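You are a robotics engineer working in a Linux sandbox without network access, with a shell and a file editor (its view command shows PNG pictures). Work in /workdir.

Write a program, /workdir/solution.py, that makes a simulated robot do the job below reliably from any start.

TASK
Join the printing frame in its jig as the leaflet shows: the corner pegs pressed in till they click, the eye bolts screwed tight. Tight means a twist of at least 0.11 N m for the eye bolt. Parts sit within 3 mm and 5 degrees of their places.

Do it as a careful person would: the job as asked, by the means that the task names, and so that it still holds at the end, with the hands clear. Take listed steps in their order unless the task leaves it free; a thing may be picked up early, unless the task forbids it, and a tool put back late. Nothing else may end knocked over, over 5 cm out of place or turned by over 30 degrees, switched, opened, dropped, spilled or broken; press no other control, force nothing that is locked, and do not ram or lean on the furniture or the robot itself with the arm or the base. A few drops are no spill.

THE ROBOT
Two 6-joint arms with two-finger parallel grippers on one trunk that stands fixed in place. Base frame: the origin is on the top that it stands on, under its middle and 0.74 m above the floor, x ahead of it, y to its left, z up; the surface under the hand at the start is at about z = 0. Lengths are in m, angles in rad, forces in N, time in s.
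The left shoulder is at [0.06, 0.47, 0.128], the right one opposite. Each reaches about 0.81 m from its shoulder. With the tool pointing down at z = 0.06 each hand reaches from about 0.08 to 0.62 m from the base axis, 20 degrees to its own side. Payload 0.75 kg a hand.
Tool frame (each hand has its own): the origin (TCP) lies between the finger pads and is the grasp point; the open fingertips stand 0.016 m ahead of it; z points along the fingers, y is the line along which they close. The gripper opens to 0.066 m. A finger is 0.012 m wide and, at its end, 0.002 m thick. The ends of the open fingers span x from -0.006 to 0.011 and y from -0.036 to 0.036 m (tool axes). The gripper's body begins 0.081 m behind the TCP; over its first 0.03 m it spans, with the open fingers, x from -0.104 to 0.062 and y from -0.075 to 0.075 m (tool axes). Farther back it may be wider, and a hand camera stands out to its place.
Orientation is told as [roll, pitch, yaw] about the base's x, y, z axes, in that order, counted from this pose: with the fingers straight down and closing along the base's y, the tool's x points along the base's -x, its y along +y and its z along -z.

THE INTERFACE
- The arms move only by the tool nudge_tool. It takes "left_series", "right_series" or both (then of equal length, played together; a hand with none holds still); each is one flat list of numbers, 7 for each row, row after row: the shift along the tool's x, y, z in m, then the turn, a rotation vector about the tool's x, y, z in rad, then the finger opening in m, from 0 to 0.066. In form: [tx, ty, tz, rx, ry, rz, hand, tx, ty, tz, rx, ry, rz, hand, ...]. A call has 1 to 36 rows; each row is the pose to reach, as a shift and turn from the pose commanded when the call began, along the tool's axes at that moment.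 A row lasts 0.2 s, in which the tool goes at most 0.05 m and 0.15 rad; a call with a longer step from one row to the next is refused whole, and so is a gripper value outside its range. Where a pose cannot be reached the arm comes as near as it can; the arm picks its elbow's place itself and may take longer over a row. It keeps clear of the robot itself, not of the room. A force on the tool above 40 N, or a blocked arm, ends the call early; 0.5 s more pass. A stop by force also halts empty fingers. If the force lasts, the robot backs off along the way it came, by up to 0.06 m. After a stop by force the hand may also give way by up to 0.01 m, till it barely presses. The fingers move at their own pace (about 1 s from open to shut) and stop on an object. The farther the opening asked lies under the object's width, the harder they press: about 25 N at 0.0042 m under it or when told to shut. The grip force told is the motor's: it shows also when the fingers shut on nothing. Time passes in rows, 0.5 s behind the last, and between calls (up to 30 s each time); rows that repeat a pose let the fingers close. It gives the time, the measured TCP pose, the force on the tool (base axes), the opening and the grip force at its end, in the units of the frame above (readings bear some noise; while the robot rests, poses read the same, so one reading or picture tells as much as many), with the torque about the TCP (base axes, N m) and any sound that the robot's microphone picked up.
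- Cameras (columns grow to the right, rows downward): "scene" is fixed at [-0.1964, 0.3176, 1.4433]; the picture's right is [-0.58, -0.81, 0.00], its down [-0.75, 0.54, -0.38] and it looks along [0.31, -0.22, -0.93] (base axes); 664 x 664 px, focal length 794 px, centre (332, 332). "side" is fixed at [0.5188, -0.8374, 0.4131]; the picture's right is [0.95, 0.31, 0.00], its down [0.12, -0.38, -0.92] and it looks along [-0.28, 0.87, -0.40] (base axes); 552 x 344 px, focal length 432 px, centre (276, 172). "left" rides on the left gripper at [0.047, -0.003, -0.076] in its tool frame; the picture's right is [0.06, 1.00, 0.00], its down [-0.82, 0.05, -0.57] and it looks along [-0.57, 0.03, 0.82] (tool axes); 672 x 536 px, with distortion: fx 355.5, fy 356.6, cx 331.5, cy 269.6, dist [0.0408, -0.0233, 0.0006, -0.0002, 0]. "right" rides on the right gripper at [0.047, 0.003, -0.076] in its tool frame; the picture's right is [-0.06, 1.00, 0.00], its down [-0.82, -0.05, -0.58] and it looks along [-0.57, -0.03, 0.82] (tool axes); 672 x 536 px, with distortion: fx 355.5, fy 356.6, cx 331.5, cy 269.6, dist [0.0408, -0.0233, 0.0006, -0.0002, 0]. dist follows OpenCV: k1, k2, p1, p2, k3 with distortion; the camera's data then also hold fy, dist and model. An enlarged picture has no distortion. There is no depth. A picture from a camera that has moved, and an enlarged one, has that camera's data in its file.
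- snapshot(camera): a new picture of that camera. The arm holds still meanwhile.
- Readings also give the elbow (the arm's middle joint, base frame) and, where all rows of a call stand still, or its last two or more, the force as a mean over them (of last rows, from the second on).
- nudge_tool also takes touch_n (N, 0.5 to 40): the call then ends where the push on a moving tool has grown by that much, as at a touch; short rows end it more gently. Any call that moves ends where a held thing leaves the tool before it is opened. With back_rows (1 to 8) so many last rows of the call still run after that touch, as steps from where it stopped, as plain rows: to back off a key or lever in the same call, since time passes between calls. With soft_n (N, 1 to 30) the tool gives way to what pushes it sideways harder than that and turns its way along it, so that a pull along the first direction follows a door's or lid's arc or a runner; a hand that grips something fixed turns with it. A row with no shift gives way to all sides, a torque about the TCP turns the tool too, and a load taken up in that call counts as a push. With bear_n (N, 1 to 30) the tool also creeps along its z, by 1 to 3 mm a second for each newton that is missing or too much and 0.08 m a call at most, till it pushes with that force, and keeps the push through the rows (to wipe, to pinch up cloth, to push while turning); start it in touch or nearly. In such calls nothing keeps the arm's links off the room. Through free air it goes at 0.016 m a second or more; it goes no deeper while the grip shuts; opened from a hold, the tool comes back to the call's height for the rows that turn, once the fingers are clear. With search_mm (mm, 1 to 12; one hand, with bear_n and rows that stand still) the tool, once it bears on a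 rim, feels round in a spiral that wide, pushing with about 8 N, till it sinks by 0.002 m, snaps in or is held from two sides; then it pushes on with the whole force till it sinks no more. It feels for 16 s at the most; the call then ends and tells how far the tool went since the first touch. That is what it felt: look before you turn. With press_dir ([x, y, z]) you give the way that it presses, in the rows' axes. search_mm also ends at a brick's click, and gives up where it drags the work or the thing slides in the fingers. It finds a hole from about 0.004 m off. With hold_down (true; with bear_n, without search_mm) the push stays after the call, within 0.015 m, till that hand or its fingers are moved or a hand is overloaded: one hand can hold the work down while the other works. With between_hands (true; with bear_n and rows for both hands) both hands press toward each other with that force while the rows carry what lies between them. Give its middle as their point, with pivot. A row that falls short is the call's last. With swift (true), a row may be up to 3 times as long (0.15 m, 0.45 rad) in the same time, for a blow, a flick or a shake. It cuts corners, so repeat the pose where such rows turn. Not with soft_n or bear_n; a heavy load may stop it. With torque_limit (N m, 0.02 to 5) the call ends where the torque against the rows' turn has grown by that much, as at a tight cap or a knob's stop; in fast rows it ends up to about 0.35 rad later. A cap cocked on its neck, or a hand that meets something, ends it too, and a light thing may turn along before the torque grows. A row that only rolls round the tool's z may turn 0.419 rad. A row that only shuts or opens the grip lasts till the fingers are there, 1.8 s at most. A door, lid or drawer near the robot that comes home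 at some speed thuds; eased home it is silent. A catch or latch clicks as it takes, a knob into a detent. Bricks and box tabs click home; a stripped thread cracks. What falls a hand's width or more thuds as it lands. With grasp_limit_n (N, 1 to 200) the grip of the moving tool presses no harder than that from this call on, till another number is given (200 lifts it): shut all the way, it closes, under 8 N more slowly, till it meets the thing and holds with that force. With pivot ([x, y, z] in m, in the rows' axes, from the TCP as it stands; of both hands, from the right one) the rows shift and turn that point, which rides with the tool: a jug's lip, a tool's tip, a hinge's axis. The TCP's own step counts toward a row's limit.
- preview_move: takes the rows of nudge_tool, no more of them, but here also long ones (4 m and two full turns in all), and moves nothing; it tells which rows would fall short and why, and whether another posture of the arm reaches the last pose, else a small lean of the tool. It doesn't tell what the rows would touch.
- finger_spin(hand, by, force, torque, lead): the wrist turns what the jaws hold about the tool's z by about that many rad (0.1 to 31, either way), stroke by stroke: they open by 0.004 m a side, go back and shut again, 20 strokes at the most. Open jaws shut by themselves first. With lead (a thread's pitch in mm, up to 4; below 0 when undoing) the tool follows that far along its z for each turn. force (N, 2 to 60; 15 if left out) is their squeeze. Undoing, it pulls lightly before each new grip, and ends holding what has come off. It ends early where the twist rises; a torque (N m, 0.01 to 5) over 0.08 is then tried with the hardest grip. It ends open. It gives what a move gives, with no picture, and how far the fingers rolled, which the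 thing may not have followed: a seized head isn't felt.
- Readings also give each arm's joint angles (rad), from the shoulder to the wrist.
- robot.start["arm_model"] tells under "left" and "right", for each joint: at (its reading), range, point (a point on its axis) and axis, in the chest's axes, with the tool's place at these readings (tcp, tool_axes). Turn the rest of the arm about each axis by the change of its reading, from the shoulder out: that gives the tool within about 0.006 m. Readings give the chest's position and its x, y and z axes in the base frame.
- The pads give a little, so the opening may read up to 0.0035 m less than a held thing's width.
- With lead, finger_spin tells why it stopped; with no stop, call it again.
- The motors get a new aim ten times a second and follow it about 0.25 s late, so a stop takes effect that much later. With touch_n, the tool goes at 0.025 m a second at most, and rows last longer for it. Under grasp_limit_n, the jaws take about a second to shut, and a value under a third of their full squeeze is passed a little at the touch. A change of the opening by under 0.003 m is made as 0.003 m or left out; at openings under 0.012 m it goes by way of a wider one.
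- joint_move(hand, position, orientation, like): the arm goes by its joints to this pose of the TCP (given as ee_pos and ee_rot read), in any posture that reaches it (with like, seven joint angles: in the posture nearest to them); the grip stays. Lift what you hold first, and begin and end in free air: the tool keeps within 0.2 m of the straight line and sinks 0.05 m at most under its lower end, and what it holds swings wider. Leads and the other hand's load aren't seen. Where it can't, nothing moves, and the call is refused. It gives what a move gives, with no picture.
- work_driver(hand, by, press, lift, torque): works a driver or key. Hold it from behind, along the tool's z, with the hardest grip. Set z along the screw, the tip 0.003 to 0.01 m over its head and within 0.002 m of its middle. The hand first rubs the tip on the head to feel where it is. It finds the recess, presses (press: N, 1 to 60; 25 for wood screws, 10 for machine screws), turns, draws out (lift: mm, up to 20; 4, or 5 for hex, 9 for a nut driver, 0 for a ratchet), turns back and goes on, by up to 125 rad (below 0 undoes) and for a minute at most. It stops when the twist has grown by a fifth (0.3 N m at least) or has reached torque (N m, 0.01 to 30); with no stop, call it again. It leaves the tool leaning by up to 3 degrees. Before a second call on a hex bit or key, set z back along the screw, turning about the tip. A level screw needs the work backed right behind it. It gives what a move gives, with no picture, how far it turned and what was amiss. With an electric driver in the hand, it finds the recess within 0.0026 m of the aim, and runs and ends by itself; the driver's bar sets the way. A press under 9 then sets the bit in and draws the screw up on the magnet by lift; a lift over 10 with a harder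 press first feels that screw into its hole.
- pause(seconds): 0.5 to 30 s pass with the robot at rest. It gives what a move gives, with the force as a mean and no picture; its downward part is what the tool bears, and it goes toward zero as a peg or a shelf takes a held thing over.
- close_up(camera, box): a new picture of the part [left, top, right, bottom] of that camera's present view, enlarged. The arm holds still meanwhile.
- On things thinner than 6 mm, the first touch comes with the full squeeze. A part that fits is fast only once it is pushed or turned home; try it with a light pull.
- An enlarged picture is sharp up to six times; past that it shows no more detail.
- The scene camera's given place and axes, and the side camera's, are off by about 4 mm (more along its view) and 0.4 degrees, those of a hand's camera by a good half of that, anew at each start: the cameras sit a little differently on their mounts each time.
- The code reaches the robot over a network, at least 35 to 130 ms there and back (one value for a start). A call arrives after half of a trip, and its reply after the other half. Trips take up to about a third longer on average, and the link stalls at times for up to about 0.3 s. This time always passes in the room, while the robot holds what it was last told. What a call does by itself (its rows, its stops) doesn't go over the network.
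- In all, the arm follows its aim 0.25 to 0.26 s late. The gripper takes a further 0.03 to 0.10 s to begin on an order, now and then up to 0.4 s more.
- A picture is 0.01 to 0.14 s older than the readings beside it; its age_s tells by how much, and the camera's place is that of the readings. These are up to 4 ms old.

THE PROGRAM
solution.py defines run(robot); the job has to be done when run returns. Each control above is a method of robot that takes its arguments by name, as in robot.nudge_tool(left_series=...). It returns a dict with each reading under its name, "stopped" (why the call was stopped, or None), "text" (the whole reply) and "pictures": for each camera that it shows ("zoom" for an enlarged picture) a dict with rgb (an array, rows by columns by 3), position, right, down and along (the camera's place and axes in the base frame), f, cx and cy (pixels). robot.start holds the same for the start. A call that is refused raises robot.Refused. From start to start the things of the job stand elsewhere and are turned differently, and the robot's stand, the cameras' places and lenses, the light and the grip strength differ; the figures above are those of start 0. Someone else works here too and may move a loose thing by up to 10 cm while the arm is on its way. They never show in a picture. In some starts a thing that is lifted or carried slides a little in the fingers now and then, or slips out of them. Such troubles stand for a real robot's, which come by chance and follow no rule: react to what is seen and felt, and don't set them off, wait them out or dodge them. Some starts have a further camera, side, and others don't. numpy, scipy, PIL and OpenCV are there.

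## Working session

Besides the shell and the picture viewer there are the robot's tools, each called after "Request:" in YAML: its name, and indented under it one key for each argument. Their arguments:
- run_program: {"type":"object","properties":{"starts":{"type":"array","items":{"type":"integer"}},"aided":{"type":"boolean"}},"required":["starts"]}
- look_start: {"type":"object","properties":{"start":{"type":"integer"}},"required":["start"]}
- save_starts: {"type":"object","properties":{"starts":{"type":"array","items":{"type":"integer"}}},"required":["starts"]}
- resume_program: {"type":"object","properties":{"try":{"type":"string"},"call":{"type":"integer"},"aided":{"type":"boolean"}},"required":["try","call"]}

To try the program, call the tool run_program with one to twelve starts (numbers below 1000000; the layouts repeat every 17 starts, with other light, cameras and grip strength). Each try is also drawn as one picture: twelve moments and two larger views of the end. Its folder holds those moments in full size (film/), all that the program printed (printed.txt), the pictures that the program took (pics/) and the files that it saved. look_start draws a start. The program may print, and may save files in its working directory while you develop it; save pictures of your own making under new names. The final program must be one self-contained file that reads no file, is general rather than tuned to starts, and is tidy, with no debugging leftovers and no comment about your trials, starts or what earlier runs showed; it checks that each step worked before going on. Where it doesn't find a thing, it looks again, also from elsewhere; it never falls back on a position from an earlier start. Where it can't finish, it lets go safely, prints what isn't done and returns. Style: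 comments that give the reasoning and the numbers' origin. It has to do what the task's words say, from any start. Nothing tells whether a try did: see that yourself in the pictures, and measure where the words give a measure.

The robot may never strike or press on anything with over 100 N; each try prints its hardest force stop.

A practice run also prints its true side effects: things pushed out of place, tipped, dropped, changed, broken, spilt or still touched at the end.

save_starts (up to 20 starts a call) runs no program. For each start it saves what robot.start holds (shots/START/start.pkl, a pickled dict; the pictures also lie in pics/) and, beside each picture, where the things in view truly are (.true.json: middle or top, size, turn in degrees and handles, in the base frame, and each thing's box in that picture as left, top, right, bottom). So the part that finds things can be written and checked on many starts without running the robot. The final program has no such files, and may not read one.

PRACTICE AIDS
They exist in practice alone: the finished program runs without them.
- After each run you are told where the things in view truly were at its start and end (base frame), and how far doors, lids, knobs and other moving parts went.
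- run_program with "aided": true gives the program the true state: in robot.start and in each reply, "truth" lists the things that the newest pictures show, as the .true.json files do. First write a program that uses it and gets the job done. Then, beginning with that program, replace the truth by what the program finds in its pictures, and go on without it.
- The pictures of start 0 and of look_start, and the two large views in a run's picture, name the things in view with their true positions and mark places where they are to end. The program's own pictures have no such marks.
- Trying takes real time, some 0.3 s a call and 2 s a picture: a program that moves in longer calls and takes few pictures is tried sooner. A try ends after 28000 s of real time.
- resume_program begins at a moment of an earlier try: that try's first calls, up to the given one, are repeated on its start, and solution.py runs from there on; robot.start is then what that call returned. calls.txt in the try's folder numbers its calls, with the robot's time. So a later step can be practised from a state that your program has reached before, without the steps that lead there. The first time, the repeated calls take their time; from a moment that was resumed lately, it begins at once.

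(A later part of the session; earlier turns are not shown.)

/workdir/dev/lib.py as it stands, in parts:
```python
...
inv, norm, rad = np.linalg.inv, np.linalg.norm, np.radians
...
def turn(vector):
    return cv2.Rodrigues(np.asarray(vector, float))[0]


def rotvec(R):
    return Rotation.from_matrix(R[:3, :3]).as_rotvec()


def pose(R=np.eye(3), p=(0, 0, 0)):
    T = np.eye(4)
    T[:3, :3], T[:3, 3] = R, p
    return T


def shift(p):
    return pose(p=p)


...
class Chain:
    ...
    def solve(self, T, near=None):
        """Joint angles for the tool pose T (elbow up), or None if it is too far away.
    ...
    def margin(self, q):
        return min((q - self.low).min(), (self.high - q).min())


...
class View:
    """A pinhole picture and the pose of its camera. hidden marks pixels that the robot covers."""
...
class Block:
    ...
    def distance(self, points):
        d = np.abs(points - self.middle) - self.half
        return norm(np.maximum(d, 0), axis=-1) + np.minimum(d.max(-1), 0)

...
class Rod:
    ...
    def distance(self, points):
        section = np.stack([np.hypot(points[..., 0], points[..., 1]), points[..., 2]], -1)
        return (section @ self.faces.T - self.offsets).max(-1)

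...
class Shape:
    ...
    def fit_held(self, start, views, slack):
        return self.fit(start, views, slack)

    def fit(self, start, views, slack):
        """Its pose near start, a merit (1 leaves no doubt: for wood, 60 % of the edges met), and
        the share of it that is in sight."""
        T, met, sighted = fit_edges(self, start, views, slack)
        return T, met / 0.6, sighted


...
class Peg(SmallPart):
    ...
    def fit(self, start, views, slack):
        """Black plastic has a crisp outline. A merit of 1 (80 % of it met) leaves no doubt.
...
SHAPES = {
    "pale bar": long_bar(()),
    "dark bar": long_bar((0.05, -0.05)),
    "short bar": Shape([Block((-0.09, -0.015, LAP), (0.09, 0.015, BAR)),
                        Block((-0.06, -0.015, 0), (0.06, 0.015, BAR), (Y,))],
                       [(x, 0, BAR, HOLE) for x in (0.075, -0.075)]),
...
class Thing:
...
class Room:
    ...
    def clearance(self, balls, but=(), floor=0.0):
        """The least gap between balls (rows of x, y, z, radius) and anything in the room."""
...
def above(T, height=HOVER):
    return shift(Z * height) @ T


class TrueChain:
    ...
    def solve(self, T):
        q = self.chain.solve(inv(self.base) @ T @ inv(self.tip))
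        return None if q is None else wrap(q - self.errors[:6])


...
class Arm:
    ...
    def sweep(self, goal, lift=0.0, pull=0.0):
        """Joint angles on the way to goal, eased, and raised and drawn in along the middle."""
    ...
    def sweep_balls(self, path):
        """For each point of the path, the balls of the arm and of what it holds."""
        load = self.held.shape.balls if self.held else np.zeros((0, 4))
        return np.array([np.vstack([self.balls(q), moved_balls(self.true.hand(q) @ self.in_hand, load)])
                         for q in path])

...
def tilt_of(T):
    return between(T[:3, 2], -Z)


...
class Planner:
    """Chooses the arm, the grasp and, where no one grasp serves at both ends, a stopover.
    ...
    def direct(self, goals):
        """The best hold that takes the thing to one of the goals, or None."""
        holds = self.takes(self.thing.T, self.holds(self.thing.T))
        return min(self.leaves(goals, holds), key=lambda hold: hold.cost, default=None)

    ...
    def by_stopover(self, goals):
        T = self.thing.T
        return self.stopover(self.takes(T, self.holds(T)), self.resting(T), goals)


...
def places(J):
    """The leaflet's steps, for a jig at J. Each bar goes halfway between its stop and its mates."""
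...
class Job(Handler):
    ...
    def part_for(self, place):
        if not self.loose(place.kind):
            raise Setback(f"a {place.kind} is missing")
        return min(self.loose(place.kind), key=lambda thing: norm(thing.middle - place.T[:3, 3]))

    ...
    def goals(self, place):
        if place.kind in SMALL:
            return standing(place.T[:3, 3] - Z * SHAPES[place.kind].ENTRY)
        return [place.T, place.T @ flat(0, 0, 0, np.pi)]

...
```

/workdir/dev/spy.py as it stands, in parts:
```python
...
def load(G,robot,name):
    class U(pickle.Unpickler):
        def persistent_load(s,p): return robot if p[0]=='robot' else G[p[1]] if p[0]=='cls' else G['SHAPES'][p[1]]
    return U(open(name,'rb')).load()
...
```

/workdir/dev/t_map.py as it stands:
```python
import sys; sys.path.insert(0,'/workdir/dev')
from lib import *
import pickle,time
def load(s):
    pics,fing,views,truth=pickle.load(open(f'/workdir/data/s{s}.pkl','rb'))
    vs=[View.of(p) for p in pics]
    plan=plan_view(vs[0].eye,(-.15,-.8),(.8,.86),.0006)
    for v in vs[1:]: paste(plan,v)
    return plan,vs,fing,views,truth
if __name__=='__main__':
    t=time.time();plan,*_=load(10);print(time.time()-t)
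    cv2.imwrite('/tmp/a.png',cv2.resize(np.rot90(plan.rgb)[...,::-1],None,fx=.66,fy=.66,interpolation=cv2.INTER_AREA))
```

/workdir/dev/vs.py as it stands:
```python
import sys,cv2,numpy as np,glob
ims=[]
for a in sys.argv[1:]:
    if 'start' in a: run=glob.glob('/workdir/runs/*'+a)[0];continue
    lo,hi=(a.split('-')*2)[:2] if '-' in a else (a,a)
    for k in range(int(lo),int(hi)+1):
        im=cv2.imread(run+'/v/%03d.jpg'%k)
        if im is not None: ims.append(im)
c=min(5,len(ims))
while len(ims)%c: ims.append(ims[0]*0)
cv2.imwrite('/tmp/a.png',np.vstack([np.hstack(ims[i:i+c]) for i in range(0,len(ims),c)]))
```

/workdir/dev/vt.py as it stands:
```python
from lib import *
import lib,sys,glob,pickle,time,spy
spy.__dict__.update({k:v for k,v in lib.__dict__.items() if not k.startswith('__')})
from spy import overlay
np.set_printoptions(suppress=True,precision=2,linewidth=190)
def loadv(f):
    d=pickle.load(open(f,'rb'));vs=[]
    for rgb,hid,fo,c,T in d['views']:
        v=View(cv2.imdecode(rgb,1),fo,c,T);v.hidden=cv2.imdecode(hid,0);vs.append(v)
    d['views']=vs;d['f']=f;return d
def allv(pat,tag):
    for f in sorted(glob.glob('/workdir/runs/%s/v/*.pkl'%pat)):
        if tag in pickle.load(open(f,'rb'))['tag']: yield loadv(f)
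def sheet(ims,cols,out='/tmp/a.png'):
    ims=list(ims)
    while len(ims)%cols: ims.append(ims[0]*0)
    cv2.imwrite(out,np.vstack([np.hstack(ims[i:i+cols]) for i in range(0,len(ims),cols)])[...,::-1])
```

View /tmp/a.png

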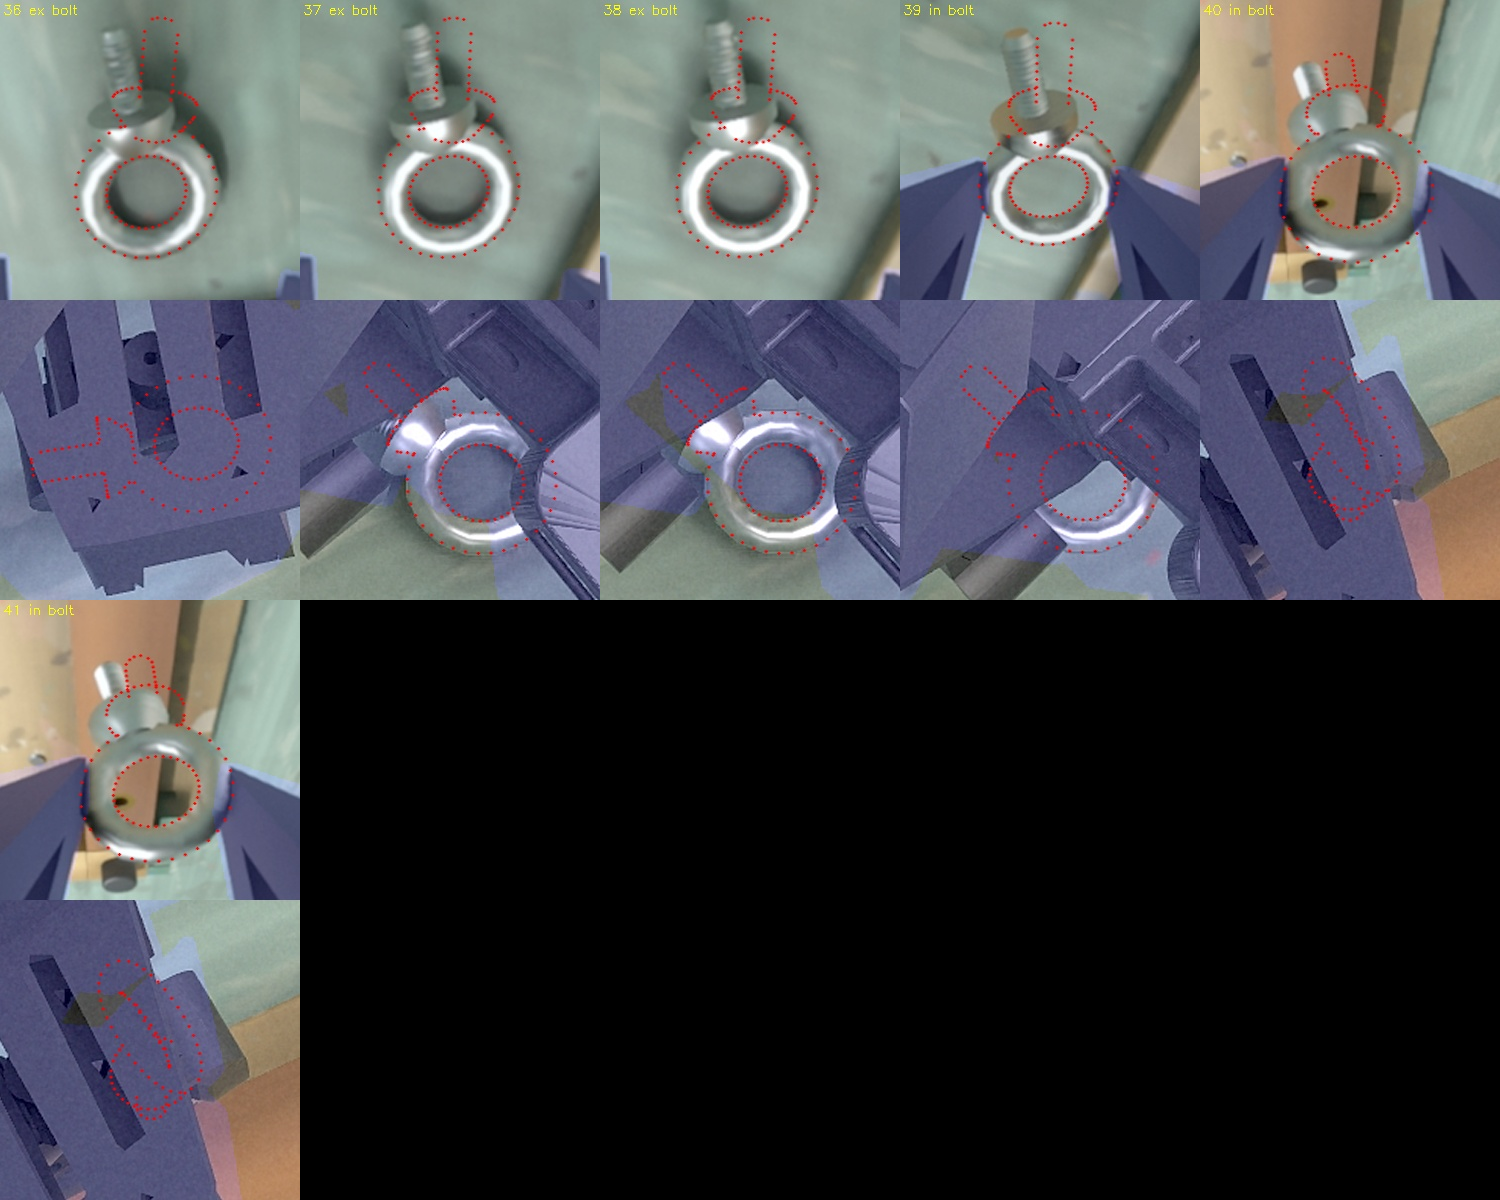

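```bash
cd /workdir/dev; cat t_v.py | head -30; cat > t_b2.py <<'EOF'
from tools import *
import glob,spy
spy.__dict__.update({k:v for k,v in globals().items() if k in('carry','inv','unit','FINE')})
np.set_printoptions(suppress=True,precision=2,linewidth=170)
def loadv(f):
    d=pickle.load(open(f,'rb'));vs=[]
    for a,h,fo,c,T in d['views']:
        v=View(cv2.imdecode(a,1),fo,c,T);v.hidden=cv2.imdecode(h,0);vs.append(v)
    d['views']=vs;return d
if __name__=='__main__':
  S=SHAPES['bolt']
  for f in sorted(glob.glob('/workdir/runs/032_start*/v/*.pkl')):
    d=loadv(f)
    if 'bolt' not in d['tag'] or d['tag'][:2]=='ex' and d['T'][2,2]>.9: continue
    o=[];t0=time.time()
    for a in(0,.13,-.13,.26,-.26,.4,-.4):
        st=d['T']@shift(Z*S.HEAD)@pose(turn(Y*a))@shift(-Z*S.HEAD);sl=Thing('bolt',st).slack
        T,m,_=S.fit(st,d['views'],sl) if d['tag'][:2]=='ex' else S.fit_held(st,d['views'],sl)
        m2=S.fit_held(T,d['views'],sl*.3)[1]
        o.append('%5.2f:%.2f/%.2f'%(rotvec(inv(d['T'])@T)[1],m,m2))
    print(f[23:25],f[-6:-4],d['tag'][:2],*o,'%.1f'%(time.time()-t0))
EOF
./py t_b2.py
```

```text
from vt import *
ims=[]
for a in sys.argv[1:]:
    if 'start' in a: run=glob.glob('/workdir/runs/*'+a)[0];continue
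    d=loadv(run+'/v/%03d.pkl'%int(a));v=d['views'][0]
    c=v.project(d['H'][:3,3]).astype(int);im=cv2.resize(v.rgb[c[1]-90:c[1]+70,c[0]-80:c[0]+80],(480,480),interpolation=cv2.INTER_CUBIC)
    ims.append(np.vstack([(255*(im/255.)**.7).astype('u1'),overlay(v,SHAPES[d['tag'][3:]],d['T'],480,1.2)]))
sheet(ims,len(ims))
16 01 ex  0.00:1.27/1.24  0.00:1.28/1.23  0.00:1.27/1.23  0.15:0.91/0.98 -0.28:0.98/0.91  0.33:0.99/0.87 -0.37:1.00/0.91 1.9
16 02 ex -0.00:1.01/1.34  0.15:0.82/1.09 -0.01:1.00/1.33  0.20:0.87/1.06 -0.23:0.75/0.89  0.33:0.78/0.97 -0.39:0.78/0.84 1.9
16 40 ex -0.00:0.97/1.38  0.14:0.80/1.13 -0.00:0.97/1.37  0.21:0.84/0.98 -0.23:0.72/0.99  0.33:0.77/0.93 -0.38:0.76/0.84 2.0
16 41 in  0.00:1.39/1.40  0.10:1.02/1.23 -0.12:1.14/1.14  0.28:1.04/1.04 -0.26:1.01/1.00  0.38:0.94/0.94 -0.44:0.97/0.97 0.3
16 42 ex  0.00:1.08/1.29  0.00:1.08/1.27  0.00:1.09/1.28  0.24:0.77/1.01 -0.26:0.74/0.94  0.26:0.77/1.01 -0.28:0.76/0.92 2.0
16 43 ex -0.00:1.06/1.23  0.00:1.06/1.16 -0.00:1.07/1.23  0.24:0.70/0.95 -0.21:0.76/0.99  0.41:0.72/0.92 -0.28:0.78/0.96 2.0
16 44 ex  0.00:1.03/1.18 -0.00:1.04/1.17 -0.00:1.03/1.16  0.23:0.67/0.89 -0.18:0.70/0.96  0.42:0.70/0.89 -0.26:0.76/0.94 2.0
16 45 in -0.03:0.54/0.57  0.06:0.40/0.42 -0.18:0.44/0.44  0.17:0.34/0.30 -0.22:0.54/0.54  0.34:0.31/0.34 -0.38:0.44/0.44 0.3
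16 46 ex  0.00:1.27/1.16  0.00:1.26/1.16  0.00:1.26/1.16  0.24:0.89/0.91 -0.20:0.83/0.90  0.31:0.93/0.76 -0.29:0.89/0.85 2.0
16 47 in  0.00:1.41/1.41  0.13:0.83/0.86 -0.11:0.86/0.96  0.19:0.79/0.79 -0.20:0.81/0.79  0.41:0.75/0.75 -0.36:0.71/0.70 0.3
16 48 in -0.00:1.46/1.46  0.13:1.10/1.11 -0.01:1.47/1.48  0.20:1.09/1.10 -0.28:1.13/1.11  0.43:0.96/0.96 -0.36:1.17/1.17 0.3
16 50 ex  0.01:1.00/1.18  0.01:1.00/1.20 -0.15:0.82/1.07  0.18:0.75/0.94 -0.22:0.86/1.00  0.31:0.80/0.82 -0.31:0.83/0.98 2.0
16 51 in  0.00:1.44/1.45  0.11:1.10/1.12 -0.07:1.08/1.20  0.24:1.00/1.02 -0.22:0.99/0.98  0.40:0.94/0.92 -0.36:0.99/1.01 0.3
16 52 in  0.00:1.37/1.37  0.12:1.06/1.07 -0.08:1.24/1.24  0.22:1.13/1.13 -0.23:1.13/1.13  0.34:0.97/0.92 -0.42:1.02/1.00 0.3
7/ 01 ex -0.01:1.31/1.41 -0.01:1.30/1.41 -0.01:1.29/1.38  0.26:1.17/1.25 -0.18:1.15/1.19  0.41:1.16/1.22 -0.23:1.16/1.27 2.0
7/ 02 ex  0.00:1.15/1.35  0.00:1.15/1.34 -0.00:1.13/1.36  0.10:0.84/1.34 -0.21:0.91/1.14  0.34:0.85/1.16 -0.29:0.88/1.07 2.1
7/ 38 ex -0.00:1.08/1.27  0.00:1.09/1.28 -0.02:1.05/1.27  0.16:0.87/1.16 -0.22:0.91/1.17  0.36:0.85/1.10 -0.34:0.86/1.15 2.0
7/ 39 in -0.00:1.46/1.46  0.06:1.17/1.16 -0.12:1.15/1.18  0.24:1.13/1.14 -0.24:1.06/1.05  0.44:1.08/1.07 -0.39:1.08/1.11 0.3
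7/ 40 in -0.00:1.17/1.20  0.08:1.29/1.30 -0.06:1.14/1.18  0.21:1.03/1.02 -0.23:1.12/1.11  0.34:1.04/1.03 -0.39:1.11/1.11 0.3
7/ 42 ex  0.00:1.29/1.19  0.00:1.29/1.18 -0.00:1.29/1.19  0.17:1.09/1.08 -0.17:1.10/1.06  0.32:1.01/0.98 -0.26:1.08/1.09 1.9
7/ 43 in -0.00:1.34/1.32  0.09:1.09/1.13 -0.10:1.18/1.21  0.24:1.11/1.10 -0.24:1.04/1.11  0.38:0.87/0.91 -0.39:1.07/1.09 0.3
7/ 44 in -0.00:1.39/1.39  0.09:1.28/1.26 -0.08:1.41/1.39  0.28:1.10/1.16 -0.22:1.11/1.10  0.42:1.06/1.05 -0.41:1.20/1.21 0.3
8/ 09 ex  0.00:1.42/1.24  0.00:1.42/1.23  0.00:1.42/1.24  0.21:0.85/0.85 -0.14:0.85/0.95  0.35:0.88/0.80 -0.29:0.96/0.90 1.9
8/ 10 ex -0.00:0.91/0.92  0.04:0.89/0.89 -0.04:0.91/0.94  0.26:0.88/1.17 -0.26:0.84/0.81  0.28:0.88/1.17 -0.36:0.82/0.88 1.9
8/ 36 ex  0.00:0.91/0.85  0.05:0.89/0.81 -0.06:0.89/0.75  0.27:0.88/1.06 -0.28:0.85/0.83  0.28:0.88/1.08 -0.35:0.82/0.84 1.8
8/ 37 ex  0.02:0.97/0.84  0.20:1.23/1.02 -0.01:1.02/0.82  0.20:1.24/1.00 -0.27:1.02/0.78  0.34:0.97/0.92 -0.38:1.02/0.83 1.9
8/ 38 ex -0.00:1.00/0.85  0.20:1.20/1.13 -0.03:1.03/0.97  0.20:1.19/1.12 -0.26:1.04/0.86  0.33:0.99/0.93 -0.38:1.03/0.85 1.9
8/ 39 in  0.04:0.91/0.90  0.21:1.20/1.20 -0.07:0.81/0.83  0.21:1.18/1.18 -0.27:0.88/0.83  0.42:0.80/0.80 -0.38:0.79/0.81 0.3
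8/ 40 in -0.01:0.97/0.95  0.15:1.11/1.13 -0.14:0.96/0.99  0.22:1.34/1.37 -0.29:0.98/0.98  0.38:1.03/0.98 -0.38:1.01/1.03 0.3
8/ 41 in -0.01:1.05/1.04  0.17:1.15/1.34 -0.13:1.09/1.09  0.22:1.37/1.36 -0.27:0.97/0.96  0.40:1.09/1.07 -0.37:1.05/1.05 0.3
8/ 42 ex -0.02:1.19/1.22  0.07:1.13/1.13 -0.05:1.15/1.24  0.17:1.06/1.11 -0.21:1.07/0.99  0.30:0.96/0.98 -0.33:1.04/0.97 1.9
8/ 43 in -0.00:1.30/1.30  0.11:1.05/1.05 -0.14:1.07/1.09  0.21:1.04/1.05 -0.22:1.02/1.04  0.39:1.00/0.98 -0.47:1.07/1.12 0.3
8/ 44 in -0.00:1.05/1.05  0.10:1.29/1.34 -0.08:1.04/1.03  0.21:1.24/1.26 -0.26:0.95/0.93  0.42:0.90/0.90 -0.37:0.95/0.95 0.3
8/ 45 in -0.00:1.12/1.13  0.11:1.34/1.34 -0.09:1.04/1.08  0.21:1.25/1.26 -0.27:0.90/0.94  0.44:0.96/0.97 -0.38:0.94/0.96 0.3
8/ 46 ex  0.02:1.04/1.04  0.10:0.93/0.89  0.01:1.04/0.98  0.24:0.95/0.86 -0.23:0.82/0.73  0.37:0.89/0.73 -0.31:0.83/0.78 1.9
8/ 47 ex -0.00:1.23/0.81  0.00:1.22/0.80 -0.00:1.23/0.77  0.24:1.02/0.66 -0.23:1.01/0.60  0.31:1.03/0.72 -0.31:1.03/0.65 1.9
8/ 48 ex -0.00:1.22/0.94  0.00:1.21/0.92 -0.00:1.22/0.96  0.23:0.91/0.80 -0.26:0.87/0.81  0.38:0.93/0.72 -0.29:0.88/0.79 1.8
8/ 49 in -0.00:1.22/1.22  0.10:0.94/0.93 -0.08:0.98/1.18  0.24:0.97/0.94 -0.29:0.90/0.94  0.44:0.86/0.86 -0.44:0.90/0.83 0.3
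8/ 50 in  0.00:1.42/1.42  0.13:0.97/1.02 -0.07:1.24/1.32  0.27:1.00/1.00 -0.23:1.27/1.26  0.39:0.93/0.93 -0.41:1.10/1.11 0.3
8/ 51 in  0.00:1.44/1.44  0.04:1.22/1.44 -0.07:1.23/1.28  0.23:1.07/1.05 -0.23:1.26/1.26  0.39:0.99/0.99 -0.41:1.03/1.06 0.3
8/ 52 ex  0.01:0.92/0.99  0.12:0.81/0.84  0.01:0.92/0.98  0.20:0.84/0.82 -0.20:0.69/0.87  0.33:0.78/0.83 -0.45:0.75/0.87 1.9
8/ 53 ex -0.00:1.09/1.02 -0.00:1.10/1.02 -0.02:1.09/1.03  0.26:0.96/0.86 -0.20:0.97/0.81  0.31:0.97/0.86 -0.32:1.00/0.77 1.8
8/ 54 ex -0.00:1.09/1.20 -0.00:1.10/1.20 -0.00:1.09/1.17  0.26:0.93/0.98 -0.21:0.95/1.05  0.44:0.97/0.94 -0.36:0.97/0.97 1.9
8/ 55 in -0.00:1.24/1.23  0.08:0.96/0.95 -0.15:0.83/0.83  0.25:0.85/0.83 -0.23:0.87/0.85  0.40:0.72/0.76 -0.46:0.79/0.79 0.3
8/ 56 in -0.00:1.46/1.46  0.13:1.08/1.08 -0.08:1.36/1.34  0.25:1.02/1.05 -0.24:1.14/1.09  0.43:1.00/1.00 -0.44:1.07/1.08 0.3
8/ 57 in  0.00:1.45/1.45  0.13:1.06/1.05 -0.08:1.32/1.32  0.23:1.02/1.05 -0.23:1.07/1.06  0.43:1.03/1.01 -0.43:1.09/1.09 0.3
8/ 58 ex  0.01:1.03/1.28  0.02:1.01/1.29  0.00:1.03/1.28  0.21:0.85/0.94 -0.23:0.75/0.95  0.33:0.80/0.94 -0.36:0.75/0.90 1.9
8/ 59 ex -0.00:1.15/1.17 -0.00:1.15/1.11 -0.01:1.13/1.11  0.24:0.93/0.81 -0.23:0.96/0.77  0.31:0.95/0.90 -0.32:1.00/0.79 1.8
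8/ 60 ex -0.00:1.08/1.18 -0.00:1.09/1.20 -0.00:1.09/1.20  0.26:0.93/1.02 -0.20:0.93/1.06  0.43:0.96/1.01 -0.37:0.96/1.01 1.9
8/ 61 in  0.00:1.23/1.23  0.08:0.95/0.95 -0.10:0.89/0.89  0.24:0.86/0.86 -0.25:0.81/0.82  0.39:0.80/0.79 -0.40:0.71/0.75 0.3
8/ 62 in  0.00:1.47/1.47  0.12:1.12/1.13 -0.11:1.14/1.16  0.27:0.99/1.00 -0.29:0.98/1.00  0.40:0.92/0.92 -0.35:1.04/0.96 0.3
8/ 63 in  0.00:1.45/1.47  0.13:1.11/1.10 -0.10:1.17/1.17  0.27:0.98/1.03 -0.27:1.04/1.06  0.40:0.93/0.93 -0.43:0.96/0.97 0.3
8/ 64 ex -0.00:1.04/1.38  0.10:0.93/1.22 -0.01:1.04/1.36  0.19:0.94/1.19 -0.23:0.88/1.13  0.39:0.92/1.14 -0.42:0.85/1.12 2.0
8/ 65 in -0.00:1.32/1.45  0.09:1.15/1.20 -0.17:0.96/0.96  0.29:1.06/1.06 -0.24:1.09/1.09  0.36:0.93/0.92 -0.43:0.95/0.95 0.3
8/ 66 in  0.00:1.42/1.42  0.13:1.04/1.05 -0.08:1.12/1.12  0.29:0.93/0.94 -0.21:1.12/1.08  0.33:0.95/0.95 -0.40:1.02/1.04 0.3
8/ 68 ex -0.00:0.99/1.11  0.00:0.99/1.09 -0.05:0.90/1.06  0.21:0.71/0.85 -0.23:0.74/0.94  0.39:0.75/0.77 -0.40:0.74/0.81 2.0
8/ 69 in -0.00:1.27/1.25  0.11:0.90/0.90 -0.08:1.03/1.06  0.24:0.89/0.90 -0.25:0.89/0.91  0.43:0.81/0.83 -0.38:0.89/0.90 0.3
8/ 70 in  0.00:1.51/1.51  0.10:1.13/1.12 -0.15:1.15/1.22  0.24:1.12/1.07 -0.26:1.18/1.17  0.39:1.04/1.04 -0.37:1.13/1.15 0.3
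8/ 71 in  0.00:1.40/1.41  0.11:1.09/1.06 -0.09:1.08/1.09  0.26:0.90/0.92 -0.22:1.03/1.02  0.35:1.03/1.04 -0.37:1.04/1.00 0.3
9/ 29 ex -0.01:1.19/1.06 -0.01:1.19/1.03 -0.01:1.18/1.08  0.26:0.90/0.87 -0.20:0.95/0.85  0.35:0.90/0.75 -0.35:0.94/0.84 1.8
9/ 30 ex  0.00:1.24/1.28  0.00:1.25/1.29  0.00:1.25/1.31  0.29:1.08/1.03 -0.12:1.06/1.08  0.35:1.09/1.03 -0.34:1.01/0.98 1.9
9/ 31 ex -0.00:1.15/1.15  0.00:1.15/1.10 -0.00:1.15/1.11  0.21:0.81/0.88 -0.25:0.74/0.89  0.38:0.85/0.89 -0.39:0.75/0.81 1.9
9/ 32 in  0.00:1.40/1.42  0.12:1.06/1.06 -0.09:1.18/1.15  0.25:1.02/1.03 -0.23:1.08/1.08  0.38:0.95/1.00 -0.41:1.03/1.04 0.3
9/ 33 in  0.00:1.36/1.36  0.12:1.05/1.07 -0.13:1.14/1.15  0.27:0.95/0.94 -0.19:1.11/1.11  0.35:0.94/0.91 -0.38:1.04/1.06 0.3
9/ 34 in  0.00:1.39/1.40  0.06:1.25/1.39 -0.14:1.17/1.15  0.24:1.00/1.02 -0.19:1.16/1.15  0.35:0.95/0.94 -0.37:1.05/1.06 0.3
```

```bash
cd /workdir/dev; sed -n '783,797p' ../runs/032_start16/log.txt | grep -v -e innov | sed 's/  */ /g' | cut -c1-230; sed -n '200,208p' ../runs/032_start16/log.txt | sed 's/  */ /g' | cut -c1-230;  grep -B7 'SETBACK a short' ../runs/032_start7/log.txt | sed 's/  */ /g' | cut -c1-230; grep -A16 -m1 RECOUNT ../runs/032_start16/log.txt | grep short; grep 'thing short' ../runs/032_start7/log.txt | head -4;  ./py vs.py 032_start16 41 44 45 032_start8 44 47
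```

```text
 in hand [ -0.4 0.2 -1. -71. -54.4 16.4] merit 1.40 0.92 n 2 v 41
 #705 STAND_UP 
 #705 travel left [409.9 130.8 91.6] tilt 1.01
 #707 step l z91.6 [-0.7 0.1 -2.2 -1.3 3.6 3.6] F [ 1.2 -2. -1.2] M6 w27.7 
 #709 step l z61.6 [-1.5 -0.3 -1.6 -2.6 6. -1.9] F [-0.2 -0.1 1.2] M7 w27.7 *
 #710 step l z46.6 [-0.7 0.7 -0.8 1.2 6.1 2.3] F [ 0.7 -1. 1.3] M-4 w27.7 *
 #711 step l z46.6 [ 0.9 0.9 -0.4 3.2 1. 3.8] F [ 2. -2.8 -1.5] M-3 w27.7 *
 #712 step l z48.6 [ 1.2 1. -0.6 2.6 3.2 7.1] F [-0.2 0.4 -1.6] M-1 w27.6 *
 #713 step l z50.4 [ 1.2 0.6 0.2 -2.1 -4.5 6.9] F [ 1.1 -0.3 -2.3] M8 w27.6 *
 #714 step l z51.9 [ 1.3 0.2 -0.1 -6.3 2.9 5.9] F [ 0.8 -0.1 -1.3] M4 w27.3 *
 TEXT#715 stops so far: 16, the hardest at 62 N stopped (left hand): the held thing left the tool; the commanded pose is now the measured one
#715 SETBACK a bolt has slipped from the fingers @ call < step < stand_up < set_small < work < run < run < <module> < _ru
CHECKPOINT ck_9.2902.pkl [716]
 #198 step l z9.0 [ 1. -2.3 1.9 -6.7 -4.2 -0.1] F [ 0. 1.2 -0.2] M1 w44.1 
 #199 grip 0.0 -> 29.0 30.5 moved [-0.5 -1.3 0.5 -5. -1.8 0.9]
 #200 step l z23.4 [ 0.1 0.2 -2.7 7.1 3.9 -0.4] F [-0.8 -0.7 -1.5] M1 w29.0 *
 #201 step l z54.0 [ 0.4 -0.1 -1.7 2.3 -0.1 -0.6] F [-0.2 -0.6 -1.7] M-2 w25.9 
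 took left 0.03 tilts 0.00 0.00 to [287.8 261.7 12. ]
 #201 travel left [287.8 261.7 66. ] tilt 0.00
 TEXT#202 stopped in row 1 (left hand): the held thing left the tool; the commanded pose is now the measured one
#202 SETBACK a short bar has slipped from the fingers @ call < send < follow < travel < bring < lay_bar < work < run < run < <
CHECKPOINT ck_2.1325.pkl [203]
 took right 0.03 tilts 0.00 0.00 to [110. -45.8 0. ]
 #181 LAY_DOWN 
 #181 travel right [110. -45.8 54. ] tilt 0.00
 #183 step r z54.0 [ 0.5 -0.5 -0.4 -1.1 -0.5 -2.2] F [-1. -2.8 -0.5] M0 w29.0 
 #184 step r z29.0 [-0.2 -0.2 -0. -1.2 -0.8 -2.8] F [-0.3 0.5 0.8] M-3 w29.0 
 #185 step r z25.0 [-0.2 0.2 0.1 0.2 -2.3 -2.9] F [0.7 0.3 1.8] M4 w29.7 *
 TEXT#186 stopped (right hand): the held thing left the tool; the commanded pose is now the measured one
#186 SETBACK a short bar has slipped from the fingers @ call < step < lower < lay_down < fetch < lay_bar < work < run < run < 
--
 #282 step r z9.0 [-0.4 -0.4 -0.2 -1.9 1.5 2.6] F [ 0.2 -0.1 -0.5] M1 w44.1 
 #283 grip 0.0 -> 29.0 28.9 moved [ 0.2 0. -0. 0. 0. 4. ]
 #284 step r z20.8 [0.2 0.8 0.2 0.8 3.8 1.4] F [-0.5 -0.5 -2.5] M1 w29.0 *
 #285 step r z54.0 [ 0.4 0.8 0.3 3.1 -0.1 1. ] F [-0.1 -0.1 -1.8] M-1 w30.1 
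 took right 0.03 tilts 0.00 0.00 to [328.6 -99.6 12. ]
 #285 travel right [328.6 -99.6 66. ] tilt 0.00
 TEXT#286 stopped in row 1 (right hand): the held thing left the tool; the commanded pose is now the measured one
#286 SETBACK a short bar has slipped from the fingers @ call < send < follow < travel < bring < lay_bar < work < run < run < <
    thing short bar [ 123.5 -290.3   12. ] 1.67 False (array([ 123., -297.,   12.]), array([-0.5, -6.7,  0. ]), 95.0, 0)
    thing short bar [205.7 -43.1  12. ] 1.67 False (array([204., -49.,  12.]), array([-1.7, -5.9, -0. ]), -93.0, 0)
 #226 LAY_BAR left short bar
 #226 TAKE short bar [205.7 -43.1  12. ] cpu 25
    thing short bar [ 224.3 -247.9   12. ] 1.65 False (array([ 232., -254.,   12.]), array([ 7.7, -6.1,  0. ]), -65.0, 0)
    thing short bar [114.7 -47.4  12. ] 1.67 False (array([121., -54.,  12.]), array([ 6.3, -6.6,  0. ]), -42.0, 0)
    thing short bar [330.3 109.4  24. ] 1.55 True (array([336., 104.,  24.]), array([ 5.7, -5.4,  0. ]), -90.0, 0)
    thing short bar [ 207.8 -218.9   12. ] 1.66 False (array([ 215., -225.,   12.]), array([ 7.2, -6.1,  0. ]), -45.0, 0)
```

View /tmp/a.png

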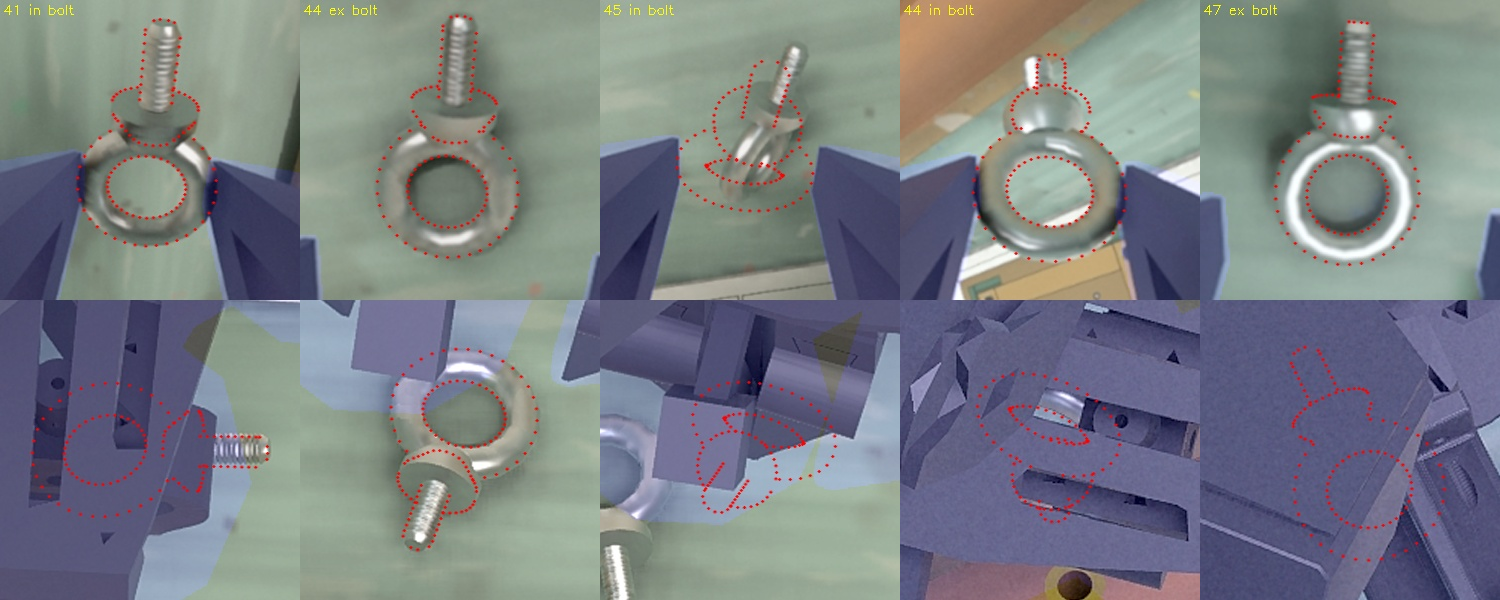

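```bash
cd /workdir/dev; cat > ck.py <<'EOF'
import lib,spy,glob,sys,time,pickle
from lib import *
np.set_printoptions(suppress=True,precision=2,linewidth=170)
class R: Refused=KeyError
def ck(run,key):
    return spy.load(vars(lib),R(),glob.glob(f'/workdir/runs/*{run}/ck_{key}*.pkl')[0])[0]
EOF
cat > t_tmp.py <<'EOF'
from ck import *
j=ck('032_start9','7.31');room=j.room
p=j.places[8];t=j.part_for(p);P=Planner(room,j.arms,t);g=j.goals(p)
h=P.direct(g) or P.by_stopover(g);a=h.arm;a.opening=h.opening
H=above(t.T@h.grasp);q=a.true.solve(H);print(t.middle,a.q,q,tilt_of(H),room.low,room.high)
for l,pl in((.02,0),(.06,.15),(.2,.35)):
    path=a.sweep(q,l,pl);print('  ',round(a.chain.margin(path),2),np.array([room.clearance(a.sweep_balls([q])[0])*1e3 for q in path]).astype(int))
b=a.sweep_balls([q])[0]
for o in room.fixed+room.things: print(o.kind,round((o.distance(b[:,:3])-b[:,3]).min()*1e3),end=', ')
EOF
./py t_tmp.py
```

```text
[0.43 0.01 0.01] [-0.01 -0.26  1.85  0.    1.55 -0.01] [-0.87  1.    0.49 -0.05  1.61 -2.46] 2.6793990659500837e-17 [-0.19 -0.63] [0.69 0.58]
   0.22 [41 49 63 75 74 71 68 64 59 53 47 39 32 23 14  5  0  3  6  7]
   0.22 [37 41 51 67 75 76 75 74 71 68 64 59 53 47 39 31 22 12  0  2  5  7]
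   0.22 [37 37 37 40 49 60 58 57 59 63 70 76 76 74 72 68 64 58 50 42 32 22 10 -1  2  5  7]
mast 282, stand 7, stand 433, leaflet 34, peg holder 371, bolt holder 131, bolt 122, dark bar 41, pale bar 171, short bar 46, short bar 145, peg 47, peg 144, peg 119, peg 207, bolt 37, 
```

```bash
cd /workdir/dev; cat >> t_tmp.py <<'EOF'
print()
for l,pl in((.02,0),(.2,.35)):
  b=a.sweep_balls(a.sweep(q,l,pl));n=b.shape[1];b=b.reshape(-1,4)
  for o in room.fixed+room.things: d=o.distance(b[:,:3])-b[:,3];print(o.kind,round(d.min()*1e3),d.argmin()%n-n,end=', ')
  print()
EOF
./py t_tmp.py | tail -2
```

```text
mast 282 -7, stand 0 -9, stand 433 -15, leaflet 34 -90, peg holder 371 -14, bolt holder 131 -9, bolt 122 -9, dark bar 41 -83, pale bar 171 -15, short bar 46 -71, short bar 145 -31, peg 46 -47, peg 144 -15, peg 119 -14, peg 207 -15, bolt 37 -97, 
mast 282 -7, stand -1 -9, stand 433 -15, leaflet 34 -90, peg holder 371 -14, bolt holder 131 -9, bolt 122 -9, dark bar 41 -83, pale bar 171 -15, short bar 46 -71, short bar 145 -31, peg 44 -47, peg 137 -15, peg 119 -14, peg 207 -15, bolt 37 -97, 
```

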